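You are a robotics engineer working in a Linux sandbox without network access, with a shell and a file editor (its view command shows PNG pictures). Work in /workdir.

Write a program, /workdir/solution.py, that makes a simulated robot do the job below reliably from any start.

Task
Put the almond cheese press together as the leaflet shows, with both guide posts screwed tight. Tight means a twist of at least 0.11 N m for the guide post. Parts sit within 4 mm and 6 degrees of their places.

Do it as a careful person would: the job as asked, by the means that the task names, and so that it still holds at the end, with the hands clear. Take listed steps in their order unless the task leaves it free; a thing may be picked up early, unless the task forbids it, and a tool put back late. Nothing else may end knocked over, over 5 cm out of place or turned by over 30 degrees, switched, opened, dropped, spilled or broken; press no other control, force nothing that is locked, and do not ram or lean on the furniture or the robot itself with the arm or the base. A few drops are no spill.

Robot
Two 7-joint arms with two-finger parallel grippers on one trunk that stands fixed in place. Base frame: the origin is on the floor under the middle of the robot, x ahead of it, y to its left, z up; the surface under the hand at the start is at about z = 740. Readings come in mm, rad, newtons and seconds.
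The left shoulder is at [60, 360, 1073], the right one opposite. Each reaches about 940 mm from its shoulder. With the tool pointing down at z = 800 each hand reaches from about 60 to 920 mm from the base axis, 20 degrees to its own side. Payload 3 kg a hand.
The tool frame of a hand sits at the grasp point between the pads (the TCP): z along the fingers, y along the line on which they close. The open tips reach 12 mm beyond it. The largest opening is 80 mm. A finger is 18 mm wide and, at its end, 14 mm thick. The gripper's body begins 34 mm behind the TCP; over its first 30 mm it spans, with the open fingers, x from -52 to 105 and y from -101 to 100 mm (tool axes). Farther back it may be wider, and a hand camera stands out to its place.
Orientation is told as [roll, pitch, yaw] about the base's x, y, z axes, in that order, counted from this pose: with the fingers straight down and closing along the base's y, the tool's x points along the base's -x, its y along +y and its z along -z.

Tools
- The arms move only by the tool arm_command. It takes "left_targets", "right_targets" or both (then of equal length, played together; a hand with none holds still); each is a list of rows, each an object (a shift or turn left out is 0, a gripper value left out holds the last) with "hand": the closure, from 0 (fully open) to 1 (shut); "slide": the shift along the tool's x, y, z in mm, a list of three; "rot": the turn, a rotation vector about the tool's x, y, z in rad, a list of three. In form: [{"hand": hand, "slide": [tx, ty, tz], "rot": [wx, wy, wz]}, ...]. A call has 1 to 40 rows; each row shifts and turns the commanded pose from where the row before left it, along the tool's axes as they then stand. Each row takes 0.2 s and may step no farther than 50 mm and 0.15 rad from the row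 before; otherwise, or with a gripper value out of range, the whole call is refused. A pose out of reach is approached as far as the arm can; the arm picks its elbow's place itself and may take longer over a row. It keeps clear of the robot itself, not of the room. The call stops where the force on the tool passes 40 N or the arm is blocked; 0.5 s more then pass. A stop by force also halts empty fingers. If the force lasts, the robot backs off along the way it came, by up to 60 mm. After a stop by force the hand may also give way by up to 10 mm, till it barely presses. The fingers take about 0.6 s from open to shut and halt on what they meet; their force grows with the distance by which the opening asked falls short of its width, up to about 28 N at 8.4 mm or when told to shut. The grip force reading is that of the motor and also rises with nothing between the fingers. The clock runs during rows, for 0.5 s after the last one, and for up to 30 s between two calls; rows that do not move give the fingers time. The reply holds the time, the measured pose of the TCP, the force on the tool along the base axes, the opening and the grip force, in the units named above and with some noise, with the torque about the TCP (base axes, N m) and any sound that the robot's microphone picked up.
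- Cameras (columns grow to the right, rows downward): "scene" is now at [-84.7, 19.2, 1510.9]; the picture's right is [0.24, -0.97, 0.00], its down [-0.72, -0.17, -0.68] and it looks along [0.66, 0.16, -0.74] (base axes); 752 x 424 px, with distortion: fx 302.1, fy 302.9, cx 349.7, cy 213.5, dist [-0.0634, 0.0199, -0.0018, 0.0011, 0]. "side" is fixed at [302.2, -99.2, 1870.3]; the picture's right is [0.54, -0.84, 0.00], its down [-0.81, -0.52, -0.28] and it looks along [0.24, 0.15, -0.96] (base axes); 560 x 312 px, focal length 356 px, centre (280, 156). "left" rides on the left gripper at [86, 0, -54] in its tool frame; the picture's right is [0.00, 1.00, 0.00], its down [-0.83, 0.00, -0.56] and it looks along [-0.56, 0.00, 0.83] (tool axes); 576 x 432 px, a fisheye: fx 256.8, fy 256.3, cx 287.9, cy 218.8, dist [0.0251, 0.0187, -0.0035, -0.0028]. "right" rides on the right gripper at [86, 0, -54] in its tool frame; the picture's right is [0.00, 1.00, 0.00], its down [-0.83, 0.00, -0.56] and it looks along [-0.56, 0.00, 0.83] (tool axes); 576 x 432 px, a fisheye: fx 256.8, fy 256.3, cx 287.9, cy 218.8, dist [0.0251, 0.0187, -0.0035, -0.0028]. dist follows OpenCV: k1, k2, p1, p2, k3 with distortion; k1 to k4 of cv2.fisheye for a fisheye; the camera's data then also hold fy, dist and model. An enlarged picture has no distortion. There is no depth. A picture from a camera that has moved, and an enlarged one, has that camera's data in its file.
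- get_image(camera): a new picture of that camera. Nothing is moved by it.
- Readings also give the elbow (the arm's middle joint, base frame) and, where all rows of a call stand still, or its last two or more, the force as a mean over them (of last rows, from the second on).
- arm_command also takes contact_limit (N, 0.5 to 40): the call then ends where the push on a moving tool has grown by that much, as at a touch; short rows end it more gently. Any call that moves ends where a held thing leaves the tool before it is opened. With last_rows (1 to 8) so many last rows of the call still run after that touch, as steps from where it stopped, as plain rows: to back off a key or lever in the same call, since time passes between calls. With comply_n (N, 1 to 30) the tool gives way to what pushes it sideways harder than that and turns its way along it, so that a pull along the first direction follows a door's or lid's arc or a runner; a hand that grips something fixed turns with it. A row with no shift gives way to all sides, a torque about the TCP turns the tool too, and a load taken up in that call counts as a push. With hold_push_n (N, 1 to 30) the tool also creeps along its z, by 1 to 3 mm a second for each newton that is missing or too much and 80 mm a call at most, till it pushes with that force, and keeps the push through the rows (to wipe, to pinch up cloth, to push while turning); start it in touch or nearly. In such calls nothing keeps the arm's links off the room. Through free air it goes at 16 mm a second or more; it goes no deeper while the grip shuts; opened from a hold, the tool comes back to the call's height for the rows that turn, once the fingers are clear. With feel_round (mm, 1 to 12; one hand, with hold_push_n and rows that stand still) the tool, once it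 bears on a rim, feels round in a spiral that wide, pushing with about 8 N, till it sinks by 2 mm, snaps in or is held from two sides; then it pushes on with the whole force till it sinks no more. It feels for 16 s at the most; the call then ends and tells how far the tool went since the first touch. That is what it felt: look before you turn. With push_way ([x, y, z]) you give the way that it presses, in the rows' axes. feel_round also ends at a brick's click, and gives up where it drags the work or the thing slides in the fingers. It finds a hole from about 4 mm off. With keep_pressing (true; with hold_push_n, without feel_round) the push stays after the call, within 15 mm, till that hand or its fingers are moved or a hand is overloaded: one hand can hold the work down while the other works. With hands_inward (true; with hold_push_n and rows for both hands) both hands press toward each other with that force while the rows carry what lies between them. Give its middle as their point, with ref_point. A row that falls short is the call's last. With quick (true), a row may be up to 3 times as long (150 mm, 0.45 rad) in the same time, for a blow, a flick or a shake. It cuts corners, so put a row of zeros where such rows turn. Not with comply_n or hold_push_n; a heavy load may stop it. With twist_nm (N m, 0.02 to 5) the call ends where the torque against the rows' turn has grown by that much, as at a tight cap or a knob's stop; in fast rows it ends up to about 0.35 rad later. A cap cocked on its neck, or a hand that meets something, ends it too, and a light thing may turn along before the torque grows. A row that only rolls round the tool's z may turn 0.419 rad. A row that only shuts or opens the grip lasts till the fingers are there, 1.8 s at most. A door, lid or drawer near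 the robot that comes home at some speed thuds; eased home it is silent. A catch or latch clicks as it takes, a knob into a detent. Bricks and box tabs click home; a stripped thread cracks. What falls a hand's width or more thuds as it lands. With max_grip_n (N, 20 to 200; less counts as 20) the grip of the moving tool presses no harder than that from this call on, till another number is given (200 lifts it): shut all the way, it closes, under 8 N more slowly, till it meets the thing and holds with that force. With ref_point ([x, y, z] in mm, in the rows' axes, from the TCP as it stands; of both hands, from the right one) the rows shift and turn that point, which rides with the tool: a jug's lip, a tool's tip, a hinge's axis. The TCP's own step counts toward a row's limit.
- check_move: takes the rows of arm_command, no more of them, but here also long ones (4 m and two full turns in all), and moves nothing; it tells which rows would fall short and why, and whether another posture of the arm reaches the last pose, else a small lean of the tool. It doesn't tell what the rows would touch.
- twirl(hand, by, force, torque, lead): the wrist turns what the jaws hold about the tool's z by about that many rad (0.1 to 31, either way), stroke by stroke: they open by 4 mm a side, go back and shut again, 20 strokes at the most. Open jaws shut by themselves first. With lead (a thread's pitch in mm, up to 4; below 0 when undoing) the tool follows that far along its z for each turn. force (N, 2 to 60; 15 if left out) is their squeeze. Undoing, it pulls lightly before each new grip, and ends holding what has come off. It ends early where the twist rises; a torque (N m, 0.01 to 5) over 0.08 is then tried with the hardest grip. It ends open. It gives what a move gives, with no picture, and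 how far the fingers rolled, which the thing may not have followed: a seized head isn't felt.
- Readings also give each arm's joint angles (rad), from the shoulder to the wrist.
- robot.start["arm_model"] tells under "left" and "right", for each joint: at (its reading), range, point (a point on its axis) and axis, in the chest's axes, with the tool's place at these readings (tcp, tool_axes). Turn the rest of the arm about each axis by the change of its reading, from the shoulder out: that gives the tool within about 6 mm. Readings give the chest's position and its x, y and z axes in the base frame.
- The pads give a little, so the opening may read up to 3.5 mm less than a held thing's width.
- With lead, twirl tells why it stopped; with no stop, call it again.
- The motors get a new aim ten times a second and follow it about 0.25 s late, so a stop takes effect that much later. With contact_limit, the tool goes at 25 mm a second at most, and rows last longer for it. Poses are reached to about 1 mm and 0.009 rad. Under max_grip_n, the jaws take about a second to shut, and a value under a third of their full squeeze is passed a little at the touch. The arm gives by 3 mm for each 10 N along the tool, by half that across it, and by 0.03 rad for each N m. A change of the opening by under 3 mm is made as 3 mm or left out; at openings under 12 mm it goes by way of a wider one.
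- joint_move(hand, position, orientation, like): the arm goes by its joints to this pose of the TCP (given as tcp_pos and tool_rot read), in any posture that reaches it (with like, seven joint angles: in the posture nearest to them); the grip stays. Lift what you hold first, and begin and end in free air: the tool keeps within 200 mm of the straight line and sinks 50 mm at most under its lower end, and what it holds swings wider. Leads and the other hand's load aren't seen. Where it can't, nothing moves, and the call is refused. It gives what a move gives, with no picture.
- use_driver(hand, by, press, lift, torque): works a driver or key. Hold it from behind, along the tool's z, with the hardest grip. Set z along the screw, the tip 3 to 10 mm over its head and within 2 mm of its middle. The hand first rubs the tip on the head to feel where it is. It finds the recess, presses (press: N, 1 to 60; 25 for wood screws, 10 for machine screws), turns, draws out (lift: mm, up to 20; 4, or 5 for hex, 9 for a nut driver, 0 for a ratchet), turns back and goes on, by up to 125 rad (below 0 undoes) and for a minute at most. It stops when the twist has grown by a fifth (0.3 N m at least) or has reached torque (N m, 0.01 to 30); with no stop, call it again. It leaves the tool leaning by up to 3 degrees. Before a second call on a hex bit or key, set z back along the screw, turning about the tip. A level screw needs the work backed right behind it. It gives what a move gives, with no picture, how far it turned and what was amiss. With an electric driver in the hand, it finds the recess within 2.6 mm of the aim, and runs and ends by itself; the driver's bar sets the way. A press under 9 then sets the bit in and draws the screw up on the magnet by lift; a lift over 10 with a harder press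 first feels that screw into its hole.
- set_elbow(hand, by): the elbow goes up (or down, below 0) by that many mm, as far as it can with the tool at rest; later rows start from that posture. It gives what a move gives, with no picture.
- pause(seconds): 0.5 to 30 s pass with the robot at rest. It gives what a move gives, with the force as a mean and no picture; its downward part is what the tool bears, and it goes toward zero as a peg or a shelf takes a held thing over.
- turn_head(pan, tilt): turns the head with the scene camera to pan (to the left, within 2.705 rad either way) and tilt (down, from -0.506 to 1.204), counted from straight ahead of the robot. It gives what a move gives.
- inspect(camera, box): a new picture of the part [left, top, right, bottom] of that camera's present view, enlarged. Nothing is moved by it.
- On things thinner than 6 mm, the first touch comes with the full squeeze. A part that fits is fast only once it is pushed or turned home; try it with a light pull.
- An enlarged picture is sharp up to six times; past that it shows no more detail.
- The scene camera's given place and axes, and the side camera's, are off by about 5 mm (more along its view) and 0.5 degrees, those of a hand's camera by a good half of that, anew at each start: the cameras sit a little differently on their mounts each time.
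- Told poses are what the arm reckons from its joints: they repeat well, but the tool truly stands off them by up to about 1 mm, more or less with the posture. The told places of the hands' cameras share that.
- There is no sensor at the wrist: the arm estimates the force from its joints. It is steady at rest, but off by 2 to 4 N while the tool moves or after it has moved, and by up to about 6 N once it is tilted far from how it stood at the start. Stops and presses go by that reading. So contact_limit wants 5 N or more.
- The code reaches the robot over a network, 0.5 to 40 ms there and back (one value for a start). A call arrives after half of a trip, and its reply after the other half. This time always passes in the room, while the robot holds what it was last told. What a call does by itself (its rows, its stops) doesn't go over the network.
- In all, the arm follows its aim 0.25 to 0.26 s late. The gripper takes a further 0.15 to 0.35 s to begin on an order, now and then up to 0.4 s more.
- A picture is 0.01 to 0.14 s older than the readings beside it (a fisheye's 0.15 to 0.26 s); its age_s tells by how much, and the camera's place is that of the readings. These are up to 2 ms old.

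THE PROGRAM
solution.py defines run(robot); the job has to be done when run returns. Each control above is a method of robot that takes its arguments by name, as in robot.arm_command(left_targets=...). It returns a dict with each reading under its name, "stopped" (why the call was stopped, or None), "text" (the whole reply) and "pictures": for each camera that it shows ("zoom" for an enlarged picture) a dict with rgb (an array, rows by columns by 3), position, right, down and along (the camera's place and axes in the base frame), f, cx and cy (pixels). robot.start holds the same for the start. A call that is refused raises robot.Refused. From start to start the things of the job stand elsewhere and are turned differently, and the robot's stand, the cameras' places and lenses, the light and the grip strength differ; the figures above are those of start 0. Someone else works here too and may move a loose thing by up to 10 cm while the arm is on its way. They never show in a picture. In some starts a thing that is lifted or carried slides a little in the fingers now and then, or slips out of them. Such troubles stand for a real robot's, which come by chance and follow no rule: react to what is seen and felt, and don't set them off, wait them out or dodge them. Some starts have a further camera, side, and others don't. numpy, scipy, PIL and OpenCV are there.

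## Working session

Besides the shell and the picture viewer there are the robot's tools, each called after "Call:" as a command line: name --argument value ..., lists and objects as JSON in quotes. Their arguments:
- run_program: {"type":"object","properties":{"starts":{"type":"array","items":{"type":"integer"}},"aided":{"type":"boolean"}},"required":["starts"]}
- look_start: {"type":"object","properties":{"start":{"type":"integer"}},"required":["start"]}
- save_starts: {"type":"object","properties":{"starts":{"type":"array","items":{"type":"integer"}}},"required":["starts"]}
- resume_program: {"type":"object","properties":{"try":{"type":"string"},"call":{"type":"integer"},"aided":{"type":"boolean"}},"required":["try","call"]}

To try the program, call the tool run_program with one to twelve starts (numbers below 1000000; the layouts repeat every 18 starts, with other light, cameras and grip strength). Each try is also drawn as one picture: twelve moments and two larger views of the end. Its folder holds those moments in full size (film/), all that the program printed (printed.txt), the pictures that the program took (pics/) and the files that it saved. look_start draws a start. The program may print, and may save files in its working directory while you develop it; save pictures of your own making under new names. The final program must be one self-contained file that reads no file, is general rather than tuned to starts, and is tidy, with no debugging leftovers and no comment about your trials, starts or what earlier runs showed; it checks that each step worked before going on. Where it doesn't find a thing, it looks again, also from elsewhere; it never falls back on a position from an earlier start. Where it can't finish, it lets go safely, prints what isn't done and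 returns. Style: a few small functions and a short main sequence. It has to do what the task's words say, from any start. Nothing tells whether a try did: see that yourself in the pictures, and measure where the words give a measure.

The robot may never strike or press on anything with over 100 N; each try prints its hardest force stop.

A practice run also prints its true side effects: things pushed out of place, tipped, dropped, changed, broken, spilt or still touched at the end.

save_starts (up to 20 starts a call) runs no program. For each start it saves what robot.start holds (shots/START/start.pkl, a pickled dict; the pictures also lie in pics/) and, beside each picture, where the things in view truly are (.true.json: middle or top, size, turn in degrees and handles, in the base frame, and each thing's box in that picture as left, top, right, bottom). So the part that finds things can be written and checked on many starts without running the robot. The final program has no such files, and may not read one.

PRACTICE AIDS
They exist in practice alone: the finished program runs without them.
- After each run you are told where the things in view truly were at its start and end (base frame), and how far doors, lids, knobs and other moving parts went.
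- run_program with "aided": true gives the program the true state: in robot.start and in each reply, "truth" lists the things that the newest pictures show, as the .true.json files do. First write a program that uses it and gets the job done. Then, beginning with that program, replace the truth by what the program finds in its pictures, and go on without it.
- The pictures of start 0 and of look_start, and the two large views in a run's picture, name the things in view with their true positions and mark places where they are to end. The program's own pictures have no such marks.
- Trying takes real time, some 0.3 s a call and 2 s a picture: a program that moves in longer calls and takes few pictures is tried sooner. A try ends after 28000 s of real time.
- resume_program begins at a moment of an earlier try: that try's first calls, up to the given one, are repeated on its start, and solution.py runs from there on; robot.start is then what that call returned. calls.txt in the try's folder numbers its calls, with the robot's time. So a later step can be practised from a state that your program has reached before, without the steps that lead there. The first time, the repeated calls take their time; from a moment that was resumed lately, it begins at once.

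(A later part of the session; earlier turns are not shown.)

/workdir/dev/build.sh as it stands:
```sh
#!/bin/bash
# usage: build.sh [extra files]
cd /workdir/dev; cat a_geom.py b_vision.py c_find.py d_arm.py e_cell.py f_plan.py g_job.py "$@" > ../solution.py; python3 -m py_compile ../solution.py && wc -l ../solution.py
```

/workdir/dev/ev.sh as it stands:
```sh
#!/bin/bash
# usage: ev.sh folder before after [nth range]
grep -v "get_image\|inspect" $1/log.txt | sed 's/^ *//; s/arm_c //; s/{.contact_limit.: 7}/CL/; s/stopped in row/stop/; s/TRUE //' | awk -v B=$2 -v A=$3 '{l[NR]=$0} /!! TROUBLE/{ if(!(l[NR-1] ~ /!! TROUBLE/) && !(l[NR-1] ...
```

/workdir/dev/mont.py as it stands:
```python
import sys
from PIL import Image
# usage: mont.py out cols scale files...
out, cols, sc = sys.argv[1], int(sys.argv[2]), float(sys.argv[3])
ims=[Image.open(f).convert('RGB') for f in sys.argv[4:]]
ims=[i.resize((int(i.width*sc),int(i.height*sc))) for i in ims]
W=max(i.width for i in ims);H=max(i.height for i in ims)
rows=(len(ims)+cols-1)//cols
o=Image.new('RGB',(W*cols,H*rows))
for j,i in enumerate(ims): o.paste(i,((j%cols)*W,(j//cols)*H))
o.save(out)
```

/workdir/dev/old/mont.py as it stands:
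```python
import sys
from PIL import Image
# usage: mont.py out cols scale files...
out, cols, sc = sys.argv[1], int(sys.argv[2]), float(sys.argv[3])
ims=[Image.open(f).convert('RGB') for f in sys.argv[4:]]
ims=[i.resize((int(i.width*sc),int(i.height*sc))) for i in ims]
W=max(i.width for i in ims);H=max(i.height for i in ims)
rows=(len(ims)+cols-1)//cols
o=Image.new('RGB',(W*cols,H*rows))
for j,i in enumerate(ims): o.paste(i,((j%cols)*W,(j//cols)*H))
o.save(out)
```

```bash
cd /workdir; grep -h "^corr" runs/011_*/log.txt; grep -A14 "> calibrate_hand" runs/011_start7/log.txt | grep -v inspect | cut -c1-200 | head -34; python3 dev/mont.py pics/m.png 4 0.55 runs/011_start7/fit0{02,04,71,72}.jpg
```

```text
corr ['[0.52 -0.39 4.87 | -0.0010 0.0046 0.0010]', '[-0.80 0.07 -0.82 | 0.0008 0.0026 0.0029]', '[-1.04 -2.68 -2.70 | 0.0003 -0.0017 -0.0007]']
corr ['[1.34 -0.69 2.06 | -0.0009 0.0001 -0.0025]', '[0.04 2.06 -2.57 | 0.0023 0.0005 -0.0001]', '[-2.90 -0.70 -14.73 | 0.0081 -0.0072 -0.0066]']
corr ['[1.24 -2.44 -2.70 | -0.0029 0.0028 -0.0000]', '[0.50 -3.57 2.16 | 0.0005 0.0043 0.0022]', '[0.17 -6.14 -5.03 | -0.0059 0.0077 -0.0089]']
corr ['[1.15 1.23 -2.87 | -0.0027 -0.0041 -0.0043]', '[-0.01 2.24 -1.10 | -0.0007 0.0019 0.0007]', '[0.77 -4.10 8.24 | 0.0047 0.0031 -0.0084]']
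corr ['[0.52 1.77 3.41 | -0.0020 -0.0031 -0.0028]', '[1.23 2.00 -4.06 | -0.0004 0.0011 -0.0010]', '[-1.91 2.40 7.58 | -0.0049 0.0040 0.0039]']
corr ['[-1.57 -3.83 -1.10 | -0.0012 0.0030 0.0043]', '[-0.37 0.88 -0.92 | 0.0038 0.0026 0.0024]', '[0.41 -6.06 -5.14 | -0.0065 -0.0025 -0.0011]']
corr ['[-0.74 -1.69 -3.76 | 0.0038 -0.0035 -0.0005]', '[0.75 2.32 -0.51 | -0.0007 0.0039 0.0011]', '[-0.61 -2.52 -2.97 | -0.0065 -0.0004 -0.0021]']
corr ['[0.82 -1.27 1.67 | -0.0026 0.0034 0.0013]', '[0.69 0.34 -0.83 | -0.0050 0.0001 -0.0011]', '[0.96 -6.95 -9.99 | -0.0017 0.0010 0.0067]']
  > calibrate_hand  right base(769.2 169.8 740.0 | 1.569 0.000 0.000)
    #9 t28 arm_c r 25  [651.9, 78.0, 1079.1] [0.003, 0.005, 0.634] F [-2.1, -1.3, -0.5] w 80.0 0.0 
    #10 t29 arm_c r 1  [648.8, 80.6, 1079.7] [-0.002, -0.002, 0.642] F [-1.5, -1.6, -0.6] w 80.0 0.0 
    #13 t31 arm_c r 4  [649.4, 80.7, 970.2] [-0.002, -0.003, 0.642] F [-0.3, 0.7, -0.3] w 80.0 0.0 
    fit1 base(765.7 175.8 739.7 | 1.569 0.000 0.000) d [0.69 -0.00 -0.25 | 0.0000 0.0000 0.0058] q 0.84 like 0.77 TRUE [766.0, 173.0] z[740.0, 779.0] yaw -90.0 tilt 0 err [-0.34  2.85]
    fit2 base(764.3 175.8 740.0 | 1.568 0.000 0.000) d [-0.01 1.38 0.00 | 0.0000 0.0000 -0.0005] q 0.83 like 0.77 TRUE [766.0, 173.0] z[740.0, 779.0] yaw -90.0 tilt 0 err [-1.73  2.84]
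  > calibrate_hand  left base(764.3 175.8 740.0 | 1.568 0.000 0.000)
    #16 t38 arm_c r 25  [333.5, -711.3, 1102.1] [-0.002, 0.0, -0.595] F [-0.4, 2.3, -0.2] w 80.0 0.0 
    #17 t39 arm_c r 1  [330.2, -710.2, 1099.9] [-0.004, -0.001, -0.604] F [0.0, 0.0, 0.3] w 80.0 0.0 
    #18 t43 arm_c l 17  [621.1, 214.0, 1079.9] [0.004, 0.003, -0.251] F [0.5, 1.3, -0.3] w 80.0 0.0 
    #21 t46 arm_c l 12  [792.7, 322.5, 980.2] [-0.003, 0.001, -1.759] F [-0.8, 0.2, -0.3] w 80.0 0.0 
    #24 t49 arm_c l 7  [678.7, 299.1, 1039.4] [0.0, -0.006, -0.953] F [-1.1, 1.6, -2.0] w 80.0 0.0 
    #27 t52 arm_c l 6  [618.5, 213.8, 970.4] [0.008, 0.002, -0.257] F [-0.2, 1.6, 0.0] w 80.0 0.2 
    #30 t54 arm_c l 6  [628.9, 111.1, 1040.3] [-0.002, 0.003, 0.445] F [-0.2, 1.0, 0.5] w 80.0 0.0 
    #33 t57 arm_c l 7  [716.4, 33.3, 979.7] [-0.004, -0.002, 1.246] F [-0.2, -0.9, -1.4] w 80.0 0.0 
```

View /workdir/pics/m.png

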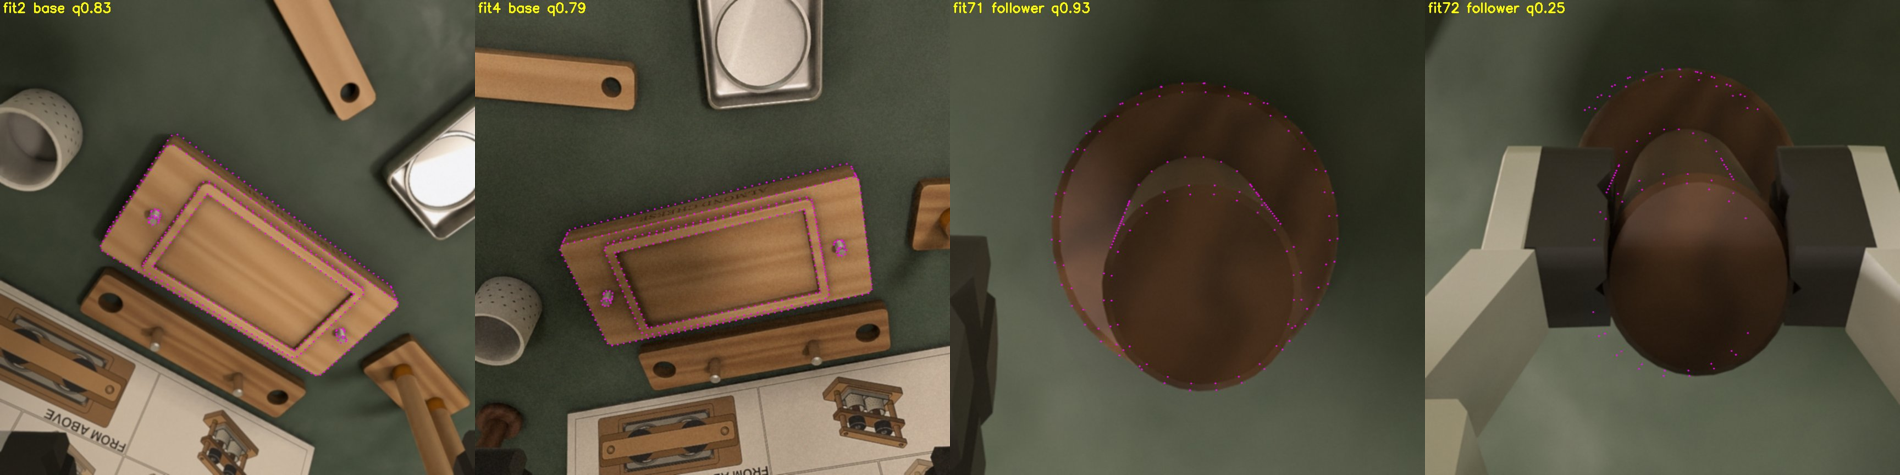

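```bash
cd /workdir; dev/ev.sh runs/011_start8 7 1 1 4;  dev/ev.sh runs/011_start6 14 0 1 2
```

```text
----- 1
#298 t589 r 1  [802.2, -227.3, 870.5] [0.0, 0.0, 1.047] F [-0.8, -1.0, -2.5] w 38.2 0.1 
#299 t594 r 21 CL [802.8, -227.1, 809.3] [0.0, 0.0, 1.047] F [-2.4, -3.3, -0.2] w 38.2 0.1 
#300 t595 r 1  [802.9, -227.1, 809.5] [0.0, 0.0, 1.047] F [-2.3, -3.4, -0.1] w 23.1 27.8 
#301 t597 r 4  [802.8, -227.1, 839.6] [0.0, 0.0, 1.047] F [0.4, -1.9, -2.6] w 23.4 0.0 
> check_hold right
#302 t597 r 1  [802.7, -227.1, 839.8] [0.0, 0.0, 1.047] F [0.6, -2.0, -2.7] w 0.0 21.3 stop 1 (right hand): the held thing left the tool; the commanded pose is now the
TEXT stop 1 (right hand): the held thing left the tool; the commanded pose is now the measured one
!! TROUBLE the follower is not in the fingers as it was
hold follower [-0.20 0.00 0.50 | 0.0000 0.0000 0.0000] [803.0, -227.0] z[740.0, 815.0] yaw -68.0 tilt 0 err [-0.4  -0.27]
----- 2
hold bar [0.86 0.85 -1.39 | -0.0000 -0.0006 0.0008] [442.0, 126.0] z[770.0, 786.0] yaw 8.0 tilt 0 err [0.93 0.9 ]
> insert  left (662.1 37.9 917.0 | -1.551 0.000 0.000)
#511 t863 l 5  [442.2, 126.3, 951.6] [0.002, 0.0, 0.14] F [0.5, -3.0, -1.5] w 29.4 28.2 
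#512 t866 l 14  [660.7, 38.7, 976.8] [-0.002, 0.002, -1.547] F [-0.3, -0.9, -0.1] w 29.4 29.0 
> check_hold left
fit128 bar(661.4 37.7 959.9 | -1.550 -0.001 -0.001) d [0.08 -0.31 -0.02 | -0.0000 -0.0001 0.0017] q 0.17 like 0.20 [661.0, 38.0] z[961.0, 977.0] yaw -89.0 tilt 0 err [ 0.44 -0.33]
fit129 bar(661.6 39.2 961.3 | -1.553 -0.107 -0.001) d [0.11 -0.10 1.23 | 0.0001 -0.0161 -0.0008] q 0.42 like 0.29 [661.0, 38.0] z[961.0, 977.0] yaw -89.0 tilt 0 err [0.63 1.19]
!! TROUBLE the bar is not in the fingers as it was
hold bar [0.86 0.85 -1.39 | -0.0000 -0.0006 0.0008] [661.0, 38.0] z[961.0, 977.0] yaw -89.0 tilt 0 err [ 0.75 -0.25]
----- 3
> check_hold left
fit141 bar(442.6 126.2 769.0 | 0.149 -0.002 -0.004) d [-0.10 0.70 -0.80 | 0.0000 -0.0000 -0.0012] q 0.93 like 0.69 [442.0, 125.0] z[770.0, 786.0] yaw 8.0 tilt 0 err [0.62 1.23]
fit142 bar(442.6 126.2 768.8 | 0.149 -0.001 -0.004) d [-0.14 0.71 2.03 | 0.0001 0.0012 -0.0013] q 0.90 like 0.70 [442.0, 125.0] z[770.0, 786.0] yaw 8.0 tilt 0 err [0.57 1.23]
hold bar [-0.02 0.70 -0.60 | 0.0000 -0.0000 -0.0012] [442.0, 125.0] z[770.0, 786.0] yaw 8.0 tilt 0 err [0.62 1.23]
> insert  left (662.1 38.0 917.0 | -1.551 0.000 0.000)
#554 t914 l 5  [443.1, 125.0, 921.0] [-0.002, -0.004, 0.15] F [-1.2, -3.7, 0.1] w 0.0 22.1 stop 5 (left hand): the held thing left the tool; the commanded pose is now the 
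TEXT stop 5 (left hand): the held thing left the tool; the commanded pose is now the measured one
!! TROUBLE the left hand was stopped: stop 5 (left hand): the held thing left the tool; the commanded pose is now the measured one
!! TROUBLE the left hand was stopped: stop 5 (left hand): the held thing left the tool; the commanded pose is now the measured one
----- 4
fit147 post(660.0 137.9 765.6 | 1.589 0.000 0.000) d [-0.07 -0.10 -0.38 | 0.0000 0.0000 0.0002] q 0.78 like 0.53 [661.0, 137.0] z[766.0, 935.0] yaw -89.0 tilt 0 err [-1.02  0.88]
> take  bar(436.5 127.0 740.0 | 0.138 0.000 0.000) Plan(0.23 left g(0.0 0.0 16.0 | 0.000 0.000 0.000) w30 from (436.5 127.0 740.0 | 0.138 0.000 0.000) to (663.5 38.0 917.0 | -1.549 0.000 0.000))
#569 t936 l 1  [663.7, 38.1, 978.2] [-0.002, -0.002, -1.55] F [-0.4, -2.4, 0.4] w 43.7 0.0 
#570 t939 l 13  [436.4, 125.8, 846.0] [-0.005, 0.002, 0.147] F [0.2, -1.9, 0.0] w 43.7 0.1 
#571 t940 l 1  [436.8, 127.2, 816.1] [0.002, -0.004, 0.129] F [-2.1, -2.3, 1.9] w 43.7 0.2 
> glance  left bar(436.5 127.0 740.0 | 0.138 0.000 0.000)
fit148 bar(432.4 124.5 740.7 | 0.135 0.000 0.000) d [0.46 0.46 0.72 | 0.0000 0.0000 0.0018] q 0.46 like 0.29 [442.0, 131.0] z[740.0, 770.0] yaw 8.0 tilt 90 err [-9.65 -6.51]
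!! TROUBLE the bar is not where it was
!! TROUBLE the bar is not where it was
----- 1
> check_hold left
fit42 post(742.1 312.2 783.8 | -0.978 -0.001 0.002) d [0.11 -0.33 -0.09 | 0.0019 -0.0005 0.0000] q 0.80 like 0.53 [743.0, 311.0] z[784.0, 953.0] yaw -71.0 tilt 0 err [-0.91  1.22]
fit43 post(740.3 315.0 782.0 | -0.978 0.055 0.001) d [-0.68 -0.31 0.79 | 0.0012 -0.0046 0.0001] q 0.78 like 0.51 [743.0, 311.0] z[784.0, 953.0] yaw -71.0 tilt 0 err [-2.73  3.96]
hold post [0.04 -0.60 0.31 | 0.0019 -0.0005 0.0000] [743.0, 311.0] z[784.0, 953.0] yaw -71.0 tilt 0 err [-0.91  1.22]
> insert  left (717.5 -40.6 771.0 | -1.273 0.000 0.000)
#168 t320 l 6  [741.7, 312.6, 1106.4] [-0.002, 0.0, -0.978] F [-0.4, 2.0, -0.2] w 19.6 20.7 
#169 t324 l 11  [718.5, -30.8, 1106.1] [0.0, 0.0, -1.264] F [0.9, 0.0, 0.4] w 19.2 21.2 
TEXT left hand out of reach, approached as far as the arm can: row 11 (row 11: the arm is stretched; short by 10.0 mm and 0.0 rad)
#170 t325 l 1  [717.7, -32.1, 1106.3] [0.0, 0.0, -1.264] F [1.7, 0.3, -0.2] w 19.2 20.9 
TEXT left hand out of reach, approached as far as the arm can: row 1 (row 1: the arm is stretched; short by 8.0 mm and 0.0 rad)
#171 t326 l 1  [717.2, -33.3, 1105.8] [0.0, 0.0, -1.264] F [1.7, 0.9, -0.3] w 19.2 21.0 
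TEXT left hand out of reach, approached as far as the arm can: row 1 (row 1: the arm is stretched; short by 7.0 mm and 0.0 rad)
#172 t326 l 1  [716.3, -34.5, 1105.7] [0.0, 0.0, -1.272] F [2.0, 0.5, 0.4] w 19.2 21.3 
TEXT left hand out of reach, approached as far as the arm can: row 1 (row 1: the arm is stretched; short by 6.0 mm and 0.0 rad)
!! TROUBLE the left hand fell short
----- 2
#359 t644 r 3  [716.9, 21.8, 833.8] [0.003, 0.018, 1.086] F [-0.7, -1.2, -0.3] w 57.0 20.8 
#360 t647 r 11 CL [716.3, 21.4, 812.4] [0.003, 0.018, 1.086] F [0.0, -0.3, -0.1] w 57.0 21.7 stop 11 (right hand): the force on the tool changed by as much as was asked; the
= bring_down 2.73447300076964
#361 t649 r 8  [715.8, 21.4, 854.0] [0.004, 0.019, 1.086] F [0.2, 0.1, -2.1] w 57.0 20.4 
> check_hold right
fit92 mould(715.3 20.3 815.2 | 1.086 -0.005 -0.000) d [0.18 -0.00 0.02 | -0.0001 -0.0004 0.0000] q 0.84 like 0.45 [716.0, 21.0] z[812.0, 868.0] yaw -14.0 tilt 1 err [-0.74 -0.66]
fit93 mould(715.3 20.4 815.2 | 1.086 -0.007 -0.001) d [0.19 0.01 0.07 | -0.0005 -0.0020 0.0000] q 0.82 like 0.46 [716.0, 21.0] z[812.0, 868.0] yaw -14.0 tilt 1 err [-0.75 -0.64]
hold mould [-1.54 -0.05 2.32 | -0.0031 -0.0224 0.0000] [716.0, 21.0] z[812.0, 868.0] yaw -14.0 tilt 1 err [-0.74 -0.66]
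> bring_down right (715.5 19.6 770.0 | 1.090 0.000 0.000) 20
#364 t651 r 1  [716.2, 20.7, 843.3] [-0.002, 0.026, 1.094] F [-0.1, -1.2, -0.2] w 57.0 20.8 
#365 t652 r 3  [716.4, 20.9, 832.9] [-0.002, 0.026, 1.094] F [-0.4, 0.2, 0.1] w 57.0 20.9 
#366 t654 r 10 CL [716.6, 21.6, 812.6] [-0.002, 0.024, 1.094] F [0.5, 0.2, 1.0] w 57.0 21.5 stop 10 (right hand): the force on the tool changed by as much as was asked; the
= bring_down 2.960866965883497
#367 t656 r 8  [715.9, 21.4, 854.5] [-0.002, 0.024, 1.094] F [-0.5, 0.1, -2.6] w 57.0 21.1 
!! TROUBLE the mould does not go home
```

```bash
cd /workdir; cat build.sh; wc -l dev/*.py; cat dev/a_geom.py dev/b_vision.py
```

```text
  214 dev/a_geom.py
  152 dev/b_vision.py
   63 dev/base0.py
   92 dev/bundle.py
  132 dev/c_find.py
   12 dev/common.py
  128 dev/d_arm.py
   30 dev/e1.py
   44 dev/e2.py
   26 dev/e3.py
   14 dev/e4.py
  151 dev/e_cell.py
   79 dev/f_plan.py
  246 dev/g_job.py
   11 dev/mont.py
   37 dev/ortho.py
   10 dev/show.py
   32 dev/t_col.py
   31 dev/t_det.py
   32 dev/t_dims.py
   10 dev/t_lay.py
   25 dev/t_model.py
   31 dev/t_plan.py
   21 dev/x1.py
   19 dev/x2.py
  123 dev/z_dev.py
 1765 total
"""Assemble the almond cheese press: posts, tray, moulds, followers, board, weights, tie bar.

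Every part is a model of upright prisms. The models are matched to the pictures to find,
grip, seat and check the parts, and they keep the hands clear of everything else.
Lengths are in mm, angles in rad, poses are 4x4 matrices in the robot's base frame.
"""
import copy
import itertools
from collections import namedtuple
from functools import lru_cache

import cv2
import numpy as np
from numpy.linalg import inv, norm
from scipy.spatial import Delaunay, cKDTree
from scipy.spatial.transform import Rotation

TABLE = 740.0


class Trouble(Exception):
    """A step did not go as planned."""


# ---------------------------------------------------------------- geometry

def pose(x=0.0, y=0.0, z=0.0, yaw=0.0, pitch=0.0, roll=0.0):
    T = np.eye(4)
    T[:3, :3] = Rotation.from_euler("xyz", [roll, pitch, yaw]).as_matrix()
    T[:3, 3] = x, y, z
    return T


def twist(v):
    """The pose made of a shift v[:3] and a rotation vector v[3:]."""
    T = np.eye(4)
    T[:3, :3] = Rotation.from_rotvec(v[3:]).as_matrix()
    T[:3, 3] = v[:3]
    return T


def carry(T, points):
    return points @ T[:3, :3].T + T[:3, 3]


def heading(T):
    return np.arctan2(T[1, 0], T[0, 0])


def lean(T):
    return np.arccos(np.clip(T[2, 2], -1, 1))


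def lifted(T, height):
    return pose(z=height) @ T


def wrap(angle):
    return (angle + np.pi) % (2 * np.pi) - np.pi


Prism = namedtuple("Prism", "length width low high corner x y", defaults=(6.0, 0.0, 0.0))


def rod(diameter, low, high, x=0.0):
    return Prism(diameter, diameter, low, high, diameter / 2, x)


def pair(diameter, low, high, x):
    return [rod(diameter, low, high, x), rod(diameter, low, high, -x)]


SOLIDS = {
    "base": [Prism(244, 112, 0, 26), Prism(170, 97.4, 26, 30.6), *pair(8, 26, 37.5, 100), *pair(6, 30, 39, 100)],
    "post": [rod(20, 0, 149.5), rod(17, 140, 151), rod(12, 151, 167), rod(8, 160, 169)],
    "tray": [Prism(153, 78.6, 0, 24, 7.2)],
    "mould": [rod(58, 0, 55)],
    "follower": [rod(49, 1.5, 10.5), rod(46, 5, 12), rod(24, 12, 74), rod(22, 70, 75)],
    "board": [Prism(240, 52, 0, 16), *pair(10, 16, 40.5, 48), *pair(7, 30, 42, 48)],
    "weight": [rod(54, 0, 31)],
    "bar": [Prism(232, 30, 0, 16)],
    "stand": [Prism(120, 60, 0, 14)],
    "leaflet": [Prism(420, 303, -4, 0, 0.5, 0, 151.5)],
}
# Cavities and, where they have no height, mere lines on the surface.
HOLES = {
    "base": [Prism(155.5, 81.5, 26, 30.6, 0.5)],
    "post": [rod(20, 10, 10)],
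    "tray": [Prism(148, 73.6, 3, 24, 4.5), *pair(60, 4.5, 4.5, 38), *pair(63, 9, 9, 38)],
    "mould": [rod(53, 4, 55), rod(50, 52, 52)],
    "board": pair(22, 0, 16, 100),
    "weight": [rod(14.5, 0, 31), rod(11.2, 29, 29)],
    "bar": pair(13, 0, 16, 100),
}


class Thing:
    def __init__(self, kind, T, solids=None):
        self.kind, self.T = kind, T
        self.solids, self.holes = solids or SOLIDS[kind], HOLES.get(kind, [])

    def at(self, T):
        return Thing(self.kind, T, self.solids)

    @property
    def xy(self):
        return self.T[:2, 3]

    def distance(self, points):
        """Signed distance of the points from the thing's surface."""
        p = carry(inv(self.T), points)
        best = np.full(len(p), np.inf)
        for s in self.solids:
            u = np.abs(p[:, 0] - s.x) - s.length / 2 + s.corner
            v = np.abs(p[:, 1] - s.y) - s.width / 2 + s.corner
            side = np.hypot(np.maximum(u, 0), np.maximum(v, 0)) + np.minimum(np.maximum(u, v), 0) - s.corner
            end = np.maximum(s.low - p[:, 2], p[:, 2] - s.high)
            best = np.minimum(best, np.hypot(np.maximum(side, 0), np.maximum(end, 0))
                              + np.minimum(np.maximum(side, end), 0))
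        return best

    def hides(self, points, eye, margin):
        """Whether the thing, grown by margin, lies between each point and the eye."""
        p, e = carry(inv(self.T), points), carry(inv(self.T), eye)
        start, step = p @ FACES.T, (e - p) @ FACES.T + 1e-9

        def within(bounds):
            t = (bounds - start) / step
            return np.where(step < 0, t, 0).max(1).clip(0), np.where(step > 0, t, 1).min(1).clip(max=1)

        voids = [within(extent(s) + 0.4 + abs(margin * FACES[:, 2])) for s in self.holes if s.low < s.high]
        hidden = np.zeros(len(p), bool)
        for enter, leave in (within(extent(s) + margin) for s in self.solids):
            hidden |= (enter < leave) & ~np.any([(a <= enter) & (b >= leave) for a, b in voids], axis=0)
        return hidden

    def surface(self):
        return carry(self.T, np.vstack([skin(s) for s in self.solids]))

    def core(self):
        """Forty points spread through the thing, a little under its surface."""
        points = self.surface()
        points = points[np.linspace(0, len(points) - 1, 40).astype(int)]
        return points + 0.15 * (points.mean(0) - points)


FACES = np.array([[np.cos(a), np.sin(a), 0] for a in np.arange(32) * np.pi / 16] + [[0, 0, 1], [0, 0, -1]])


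@lru_cache(None)
def extent(s):
    """How far the prism reaches along each of FACES."""
    flat = FACES[:-2, :2]
    side = flat @ [s.x, s.y] + np.abs(flat) @ [s.length / 2 - s.corner, s.width / 2 - s.corner] + s.corner
    return np.r_[side, s.high, -s.low]


@lru_cache(None)
def outline(s, spacing=4.0):
    """Points round a prism's cross section, in order, with their outward normals."""
    points, normals = [], []
    half = np.array([s.length, s.width]) / 2 - s.corner
    arc = max(2, round(s.corner * np.pi / 2 / spacing), 0 if half.any() or spacing > 4 else 6)
    corners = half * [[1, 1], [-1, 1], [-1, -1], [1, -1], [1, 1]]
    for k, (a, b) in enumerate(zip(corners, corners[1:])):
        count = round(norm(b - a) / spacing / 1.5)
        angles = np.pi / 2 * (k + np.r_[(np.arange(arc) + 0.5) / arc, np.ones(count)])
        share = np.r_[np.zeros(arc), (np.arange(count) + 0.5) / max(count, 1)]
        normals.append(np.c_[np.cos(angles), np.sin(angles), 0 * angles])
        points.append(np.c_[a + share[:, None] * (b - a) + [s.x, s.y], 0 * share] + s.corner * normals[-1])
    return np.vstack(points), np.vstack(normals)


@lru_cache(None)
def skin(s):
    """Points about 12 mm apart on a prism's surface."""
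    ring = outline(s, 9.0)[0]
    levels = np.linspace(s.low, s.high, 2 + int((s.high - s.low) / 14))
    across = [mid + np.linspace(-0.5, 0.5, 2 + int(size / 14))[1:-1] * size
              for mid, size in ((s.x, s.length), (s.y, s.width))]
    caps = np.array(list(itertools.product(*across, (s.low, s.high)))).reshape(-1, 3)
    return np.vstack([ring + [0, 0, z] for z in levels] + [caps])


def edges(things, eye, others=()):
    """The points of the things' edges and silhouettes that the eye sees, with their directions."""
    points, ways = [], []
    for thing in things:
        e = carry(inv(thing.T), eye)
        p, w = [], []
        for s in thing.solids + thing.holes:
            ring, normals = outline(s)
            for z in (s.high,) if s in thing.holes else (s.low, s.high):
                p.append(ring + [0, 0, z])
                w.append(np.cross([0, 0, 1], normals))
        for s in thing.solids:
            ring, normals = outline(s)
            facing = ((e - ring) * normals).sum(1)
            levels = np.arange(s.low + 2, s.high - 1, 3.0)[:, None] * [0, 0, 1]
            for i in np.flatnonzero(facing * np.roll(facing, 1) < 0):
                share = facing[i] / (facing[i] - facing[i - 1])
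                bulge = s.corner * (1 / norm((normals[i] + normals[i - 1]) / 2) - 1) * 4 * share * (1 - share)
                p.append(ring[i] + share * (ring[i - 1] - ring[i]) + bulge * normals[i] + levels)
                w.append(0 * levels + [0, 0, 1])
        points.append(carry(thing.T, np.vstack(p)))
        ways.append(np.vstack(w) @ thing.T[:3, :3].T)
    points, ways = np.vstack(points), np.vstack(ways)
    for group, margin in ((things, -0.35), (others, 2.0)):
        for thing in group:
            seen = ~thing.hides(points, eye, margin)
            points, ways = points[seen], ways[seen]
    return points, ways


# ---------------------------------------------------------------- pictures

def camera_pose(pic):
    T = np.eye(4)
    T[:3, :3] = Rotation.from_matrix(np.array([pic["right"], pic["down"], pic["along"]]).T).as_matrix()
    T[:3, 3] = pic["position"]
    return T


def pixels(pic, camera, points):
    """Where points appear in a picture with the lens of pic, taken from the pose camera."""
    x, y, z = np.moveaxis(carry(inv(camera), points), -1, 0)
    if pic.get("model") == "fisheye":
        radius = np.hypot(x, y) + 1e-9
        angle = np.arctan2(radius, z)
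        scale = angle * np.polyval([*pic["dist"][::-1], 1], angle ** 2) / radius
    else:
        scale = 1 / np.maximum(z, 1.0)
        if "dist" in pic:
            scale = scale * np.polyval([*pic["dist"][1::-1], 1], (x * x + y * y) * scale ** 2)
    return np.stack([pic["f"] * x * scale + pic["cx"], pic.get("fy", pic["f"]) * y * scale + pic["cy"]], -1)


def sample(image, uv):
    """Interpolated values of an image at a 2-D array of pixels, 0 outside it."""
    uv = uv.astype(np.float32)
    return np.concatenate([cv2.remap(image, part, None, cv2.INTER_LINEAR)
                           for part in np.array_split(uv, 1 + len(uv) // 30000)])


OPPONENT = np.array([[1 / 3, 1 / 3, 1 / 3], [2, -2, 0], [0.5, 0.5, -1]], np.float32)


class View:
    """A picture, the pose of its camera and the robot's own parts that may block it."""

    def __init__(self, pic, correction=np.eye(4), blockers=()):
        self.pic, self.T, self.blockers = pic, camera_pose(pic) @ correction, list(blockers)
        self.eye = self.T[:3, 3]
        logs = np.log(pic["rgb"].astype(np.float32) + 20)
        self.colour = cv2.GaussianBlur(logs @ OPPONENT.T, (0, 0), 1.0)
        gx, gy = (cv2.Sobel(self.colour, -1, *d, scale=1 / 8) for d in ((1, 0), (0, 1)))
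        strength = np.sqrt((gx * gx + gy * gy).sum(2, keepdims=True))
        doubled = np.dstack([(gx * gx - gy * gy).sum(2), 2 * (gx * gy).sum(2)])
        self.orientation = doubled / (strength ** 2 + 0.035 ** 2)

    def pixels(self, points):
        return pixels(self.pic, self.T, points)

    def pixel_size(self, points):
        return norm(points - self.eye, axis=-1) / self.pic["f"]

    def contains(self, uv):
        size = np.array(self.colour.shape[1::-1])
        lens = size[0] / 2 if self.pic.get("model") == "fisheye" else np.inf
        return ((uv > 3) & (uv < size - 4)).all(-1) & (norm(uv - size / 2, axis=-1) < lens)

    def edges(self, things, others=(), spacing=4.0):
        """Visible edge points so many pixels apart, their pixels and the edges' normals in the picture."""
        points, ways = edges(things, self.eye, self.blockers + list(others))
        uv = self.pixels(points)
        along = self.pixels(points + 0.1 * ways) - uv
        normals = along[:, ::-1] * [1, -1] / (norm(along, axis=1, keepdims=True) + 1e-9)
        keep = np.flatnonzero(self.contains(uv))
        keep = keep[np.unique(uv[keep] // spacing @ [1, 1e6], return_index=True)[1]]
        return points[keep], uv[keep], normals[keep]

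    def agreement(self, uv, normals, blur):
        """For each row of pixels: how well the picture's edges run the way the model's do."""
        field = cv2.GaussianBlur(self.orientation, (0, 0), max(blur, 0.3))
        x, y = normals.T
        return (sample(field, uv) * np.c_[x * x - y * y, 2 * x * y]).sum(2).mean(1)

    def match(self, things, others, radius):
        """For each visible edge point: its normal, the nearest clear edge along it, and if there is one."""
        points, uv, normals = self.edges(things, others)
        if len(points) == 0:
            return points, normals, uv, np.zeros(0, bool)
        steps = np.linspace(-1, 1, 41)
        span = np.maximum(radius / self.pixel_size(points), 2.0)
        line = uv[:, None] + (span[:, None] * steps)[..., None] * normals[:, None]
        half = 0.8 * normals[:, None]
        change = norm(sample(self.colour, line + half) - sample(self.colour, line - half), axis=2)
        peaks = np.pad((change[:, 1:-1] >= change[:, :-2]) & (change[:, 1:-1] > change[:, 2:]), ((0, 0), (1, 1)))
        merit = change * peaks * np.exp(-steps ** 2)
        return points, normals, line[np.arange(len(uv)), merit.argmax(1)], merit.max(1) > 0.03


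def shifted(things, move):
    return [t.at(move @ t.T) for t in things]


def search(view, things, frame, grid, others=(), step=1.5):
    """The move, among the twists of the grid about frame, that lays the things best on the picture."""
    points, _, normals = view.edges(things, others)
    if len(points) < 10:
        return np.eye(4)
    keep = slice(None, None, 1 + len(points) // 200)
    local = carry(inv(frame), points[keep])
    turned = np.einsum("gij,pj->gpi", Rotation.from_rotvec(grid[:, 3:]).as_matrix(), local)
    uv = view.pixels(carry(frame, turned + grid[:, None, :3]))
    scores = view.agreement(uv, normals[keep], 0.5 * step / view.pixel_size(points).mean())
    return frame @ twist(grid[scores.argmax()]) @ inv(frame)


def grid_of(*axes):
    """All twists with each component within (limit, step), or 0 where the axis is given as 0."""
    ranges = [np.arange(-a[0], a[0] + 1e-6, a[1]) if a else [0.0] for a in axes]
    return np.array(list(itertools.product(*ranges)))


def refine(views, things, frame, sigma, others=(), radii=(2.5, 1.2, 0.7), mount=np.zeros(6)):
    """Fit a rigid group of things to the pictures' edges.

    sigma and mount tell how far the group (about frame) and the camera may be off.
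    Returns the group's move, the camera's correction and the share of the edges that were found.
    """
    scale, x = np.r_[sigma, mount], np.zeros(12)

    def unpack(x):
        return frame @ twist(x[:6] * scale[:6]) @ inv(frame), twist(x[6:] * scale[6:])

    for radius in radii:
        move, fix = unpack(x)
        found = [View.match(corrected(v, fix), shifted(things, move), others, radius) for v in views]
        back = inv(move)

        def gaps(x):
            move, fix = unpack(x)
            return np.concatenate([((pixels(v.pic, v.T @ fix, carry(move @ back, p)) - hit) * n).sum(1)
                                   * v.pixel_size(p) for v, (p, n, hit, _) in zip(views, found)])

        valid = np.concatenate([f[3] for f in found])
        if valid.sum() < 10:
            return np.eye(4), np.eye(4), 0.0
        start, gap = x, gaps(x)
        slope = np.array([(gaps(x + 1e-3 * e) - gap) * 1e3 if s else 0 * gap for e, s in zip(np.eye(12), scale)]).T
        for _ in range(5):
            error = gap + slope @ (x - start)
            weight = valid / (1 + (4 * error / radius) ** 2) * 600 * len(views) / len(gap)
            x = x - np.linalg.solve(slope.T @ (weight[:, None] * slope) + np.eye(12), slope.T @ (weight * error) + x)
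    size = np.concatenate([v.pixel_size(f[0]) for v, f in zip(views, found)])
    return *unpack(x), float(np.mean(valid & (np.abs(gaps(x)) < np.maximum(0.4, 0.8 * size))))


def corrected(view, fix):
    other = copy.copy(view)
    other.T = view.T @ fix
    other.eye = other.T[:3, 3]
    return other

cat: build.sh: No such file or directory
```

```bash
cd /workdir; cat dev/c_find.py dev/d_arm.py
```

```text
# ---------------------------------------------------------------- finding things

UPRIGHT = pose(z=TABLE)
COUNT = {"base": 1, "leaflet": 1, "board": 1, "bar": 1, "stand": 1, "post": 2, "tray": 1,
         "mould": 2, "follower": 2, "weight": 2}
ROUND = ("post", "mould", "follower", "weight")
RESTS = {"leaflet": [pose(z=TABLE + 2, roll=np.radians(60))]}
# Bounds on (brightness, redness), both counted from the table's green.
WOOD, PALE = ((-0.7, 0.42), (1.5, 1.2)), ((-0.4, 0.11), (2.0, 0.42))
COLOURS = {"leaflet": PALE, "tray": PALE, "mould": PALE,
           "follower": ((-1.5, 0.38), (0.2, 1.2)), "weight": ((-2.0, 0.06), (-0.1, 0.42))}
AREA = np.array(list(itertools.product(np.arange(260, 1021, 5.0), np.arange(-500, 701, 5.0), [0.0])))


def tint(view):
    """Brightness and redness of each pixel, counted from the table's green."""
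    uv = view.pixels(AREA[::13] + [0, 0, TABLE])
    seen = sample(view.colour, uv[view.contains(uv), None])[:, 0]
    seen = seen[seen[:, 0] > 3.6]
    green = np.median(seen[seen[:, 1] <= np.percentile(seen[:, 1], 50)], axis=0)
    return (view.colour - green)[..., :2]


def silhouettes(view, things):
    mask = np.zeros(view.colour.shape[:2], np.uint8)
    for thing in things:
        for s in thing.solids:
            uv = view.pixels(carry(thing.T, skin(s))).clip(-3000, 3000)
            cv2.fillConvexPoly(mask, cv2.convexHull(np.int32(uv.round())), 1)
    return mask


def guesses(view, model, known):
    """Rough poses in which a model may lie about, from its colour and its edges: (score, pose)."""
    low, high = COLOURS.get(model.kind, WOOD)
    colour = tint(view)
    coloured = ((colour > low) & (colour < high)).all(2) & (silhouettes(view, known) == 0)
    coloured = cv2.blur(coloured.astype(np.float32), (5, 5))
    turns = np.arange(-110, -69, 2.0) if model.kind == "leaflet" else np.arange(0, 180, 4.0)
    if model.kind in ROUND:
        turns = [0.0] if lean(model.T) < 0.1 else np.arange(0, 360, 6.0)
    for yaw in np.radians(turns):
        points, cells = carry(pose(yaw=yaw), model.core()), AREA
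        for probes, share in ((points.mean(0, keepdims=True), 0.2), (points[::5], 0.4), (points, 0.55)):
            if len(cells):
                cells = cells[sample(coloured, view.pixels(cells[:, None] + probes)).mean(1) > share]
        patches = (cells[:, :2] // 70) @ [100, 1]
        for patch in np.unique(patches):
            near = cells[patches == patch]
            middle = near.mean(0)
            rim, _, normals = view.edges([model.at(pose(*middle, yaw) @ model.T)])
            if len(rim) > 20:
                keep = slice(None, None, 1 + len(rim) // 120)
                scores = view.agreement(view.pixels(rim[keep] + (near - middle)[:, None]), normals[keep],
                                        2.0 / view.pixel_size(middle + model.T[:3, 3]))
                yield scores.max(), pose(*near[scores.argmax()], yaw) @ model.T


def settle(view, things, others, reach=6.0, turn=0.05):
    """The level move that fits resting things to the picture."""
    frame = pose(*things[0].T[:3, 3])
    step = max(1.5, reach / 20)
    turning = len(things) > 1 or things[0].kind not in ROUND or lean(things[0].T) > 0.1
    grid = grid_of((reach, step), (reach, step), 0, 0, 0, turning and (turn, min(turn, step / 100)))
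    rough = search(view, things, frame, grid, others, step)
    fine = refine([view], shifted(things, rough), rough @ frame, [3, 3, 1, 0, 0, 0.03 * turning],
                  others, (1.5 * step, 1.2, 0.7))[0]
    return lifted(fine @ rough, -fine[2, 3])


def in_sight(view, things, others):
    """The share of the things' edges that nothing else hides."""
    return len(view.edges(things, others, 0.01)[0]) / len(edges(things, view.eye)[0])


def likeness(view, things, others):
    """How well the picture shows the things, from about 0 (not at all) to 1."""
    _, uv, normals = view.edges(things, others)
    share = in_sight(view, things, others)
    return view.agreement(uv[None], normals, 0.7)[0] * share ** 0.3 if share > 0.2 else 0.0


def follow(view, things, others, reach, turn=0.05):
    """The move to where the picture shows the resting things, or None if it doesn't show them."""
    move = settle(view, things, others, reach, turn)
    return move if likeness(view, shifted(things, move), others) > 0.35 else None


def overlap(a, b):
    return a.distance(b.core()).min() < -3 or b.distance(a.core()).min() < -3


def confirm(candidates, known):
    """Those of the candidates (view, thing) that the pictures bear out, fitted, the best first."""
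    fits, found = [], []
    for view, thing in candidates:
        thing = thing.at(settle(view, [thing], known) @ thing.T)
        fits.append((likeness(view, [thing], known), thing))
    for score, thing in sorted(fits, key=lambda fit: -fit[0]):
        if score > 0.42 and not any(overlap(thing, other) for other in known + found):
            found.append(thing)
    return found


def detect(views, kind, known):
    """The things of a kind that lie about on the table and are not among the known ones."""
    candidates = []
    for view, rest in itertools.product(views, RESTS.get(kind, [UPRIGHT])):
        best = []
        for _, T in sorted(guesses(view, Thing(kind, rest), known), key=lambda guess: -guess[0]):
            if len(best) < 5 and all(norm((T - other)[:2] * [150, 0, 150, 1]) > 14 for other in best):
                best.append(T)
        candidates += [(view, Thing(kind, T)) for T in best]
    return confirm(candidates, known)


def chart(views, known):
    """The cells of bare table, and points that fill whatever else stands on it."""
    cells = AREA[(AREA[:, :2] % 10 == 0).all(1)] + [0, 0, TABLE]
    columns = cells[:, None] + np.arange(0, 131, 10)[:, None] * [0, 0, 1]
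    bare, odd = np.zeros(len(cells), bool), np.zeros(columns.shape[:2], bool)
    for view in views:
        colour, uv = tint(view), view.pixels(columns)
        green = cv2.medianBlur(np.uint8((np.abs(colour[..., 1]) < 0.11) & (colour[..., 0] < 0.6)), 5)
        explained = cv2.dilate(silhouettes(view, known), np.ones((11, 11)))
        bare |= sample(np.float32(green), uv)[:, 0] > 0.5
        odd |= sample(np.float32((green | explained) == 0), uv) > 0.5
    top = Delaunay(cells[bare, :2])
    inside = np.all([top.find_simplex(cells[:, :2] + d) >= 0 for d in ((20, 0), (-20, 0), (0, -20))], axis=0)
    return cells[bare], columns[np.logical_and.accumulate(odd, axis=1) & inside[:, None]]


# ---------------------------------------------------------------- one arm

# A hand pose has z up and the camera toward -x when the fingers point down; FLIP gives the tool frame.
FLIP = np.diag([-1.0, 1.0, -1.0, 1.0])
PALM = [Prism(48, 204, 34, 145), Prism(24, 34, 47, 85, 1.0, 40)]
BODY = PALM + [Prism(34, 24, 52, 87, 1.0, -89), Prism(50, 10, 70, 100, 1.0, -50), rod(92, 100, 260)]


def fingers(opening):
    return [Prism(18, thick, low, high, 1.0, 0.0, side * (opening + thick) / 2)
            for side in (-1, 1) for thick, low, high in ((14, -12, 9), (20, 9, 16), (27, 16, 34))]


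class Arm:
    def __init__(self, robot, side):
        self.robot, self.side, self.sign = robot, side, 1 if side == "left" else -1
        self.shoulder = np.array([60, 360 * self.sign, 1073])
        self.home = pose(330, 710 * self.sign, 1100, 0.6 * self.sign)
        self.load = self.hold = self.way = None
        self.read(robot.start)
        self.lens = robot.start["pictures"][side]
        self.mount = inv(self.T) @ camera_pose(self.lens)
        self.correction = np.eye(4)

    def read(self, reply):
        self.T = pose(*reply[self.side + "_tcp_pos"], *reply[self.side + "_tool_rot"][::-1])
        self.opening = reply[self.side + "_grip_width"]
        if self.load:
            self.load.T = self.T @ self.hold
        return reply

    def call(self, control, **arguments):
        """Use one of the robot's controls; returns why it was stopped, or None."""
        try:
            return self.read(getattr(self.robot, control)(**arguments))["stopped"]
        except self.robot.Refused as refusal:
            raise Trouble(f"the {self.side} arm refused: {refusal}") from None

    def command(self, rows, **options):
        for k in range(0, len(rows), 40):
            stopped = self.call("arm_command", **{self.side + "_targets": rows[k:k + 40]}, **options)
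            if stopped:
                return stopped
        return None

    def wrist(self, T):
        """Where the wrist lies, in the hand's axes, with the hand at T."""
        toward = carry(inv(T), self.shoulder)[:2]
        return np.r_[88 * toward / norm(toward), 207]

    def roll(self, T):
        """How far the last joint is from the middle of its range, with the hand at T."""
        x, y, _ = self.wrist(T)
        return wrap(np.arctan2(y, -x) + self.sign * np.pi / 4)

    def stretch(self, T):
        return norm(carry(T, self.wrist(T)) - self.shoulder)

    def bend(self, T):
        """How far the hand at T is bent from the forearm with the elbow up: (sideways, inward)."""
        x, y, z = carry(T, self.wrist(T)) - self.shoulder
        span = norm([x, y, z])
        dip = np.arccos(min(1, (span ** 2 + 47600) / (786 * span))) + 0.21 - np.arcsin(z / span)
        return T[:3, 2] @ pose(yaw=np.arctan2(y, x), pitch=dip)[:3, 1:3]

    def reaches(self, T):
        sideways, inward = self.bend(T)
        return (290 < self.stretch(T) < 706 and abs(self.roll(T)) < 2.6
                and inward > (0.12 if abs(sideways) > 0.1 else -0.3))

    def path(self, start, goal, step, turn=0.13):
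        """Poses along the straight line, turning the way that keeps the last joint in its range."""
        ends = []
        for T in (start, goal):
            roll, pitch, yaw = Rotation.from_matrix(T[:3, :3]).as_euler("xyz")
            x, y, _ = T[:3, 3] - self.shoulder
            expected = np.arctan2(y, x) - self.sign * np.pi / 4 + self.roll(T)
            ends.append(np.r_[T[:3, 3], expected + wrap(yaw - expected), pitch, roll])
        change = ends[1] - ends[0]
        count = int(max(norm(change[:3]) / step, norm(change[3:]) / turn)) + 1
        return [pose(*p) for p in np.linspace(*ends, count + 1)]

    def go(self, goal, step, **options):
        """One straight move; rows count in tenths of a mm and a degree, so each makes up for the last."""
        rows, aim = [], self.T @ FLIP
        for T in self.path(self.T, goal, step)[1:]:
            change = inv(aim) @ T @ FLIP
            slide = change[:3, 3].round(1)
            turn = np.radians(Rotation.from_matrix(change[:3, :3]).as_rotvec(degrees=True).round(1))
            rows.append({"slide": slide.tolist(), "rot": turn.tolist()})
            aim = aim @ twist(np.r_[slide, turn])
        return self.command(rows, **options)

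    def move(self, goal, within=3.0):
        """Move through free air till the hand is that near to the goal."""
        for _ in range(4):
            off = inv(goal) @ self.T
            if norm(off[:3, 3]) + 100 * Rotation.from_matrix(off[:3, :3]).magnitude() < within:
                return
            stopped = self.go(goal, 35.0)
            if stopped:
                raise Trouble(f"the {self.side} hand was stopped: {stopped}")
        if norm(goal[:3, 3] - self.T[:3, 3]) > 3:
            raise Trouble(f"the {self.side} hand fell short")

    def lower(self, goal):
        """Go down gently to the goal or to a touch."""
        self.go(goal, 3.0, contact_limit=7)

    def aim(self, T):
        """The pose that brings the load's foot to T with the hand turned as it now is."""
        return pose(*(T - self.T @ self.hold)[:3, 3]) @ self.T

    def grip(self, opening):
        self.command([{"hand": float(np.clip(1 - opening / 80, 0, 1))}])

    def look(self, things=(), margin=16):
        """A picture from the hand's camera, enlarged on the things if there are any."""
        self.command([{}])
        if things:
            uv = pixels(self.lens, self.T @ self.mount, np.vstack([t.surface() for t in things]))
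            box = np.r_[uv.min(0) - margin, uv.max(0) + margin].clip([90, 10, 110, 30], [466, 390, 486, 410])
            pic = self.robot.inspect(camera=self.side, box=[int(b) for b in box])["pictures"]["zoom"]
        else:
            pic = self.robot.get_image(camera=self.side)["pictures"][self.side]
        return View(pic, self.correction, [Thing("hand", self.T, PALM + fingers(self.opening))])
```

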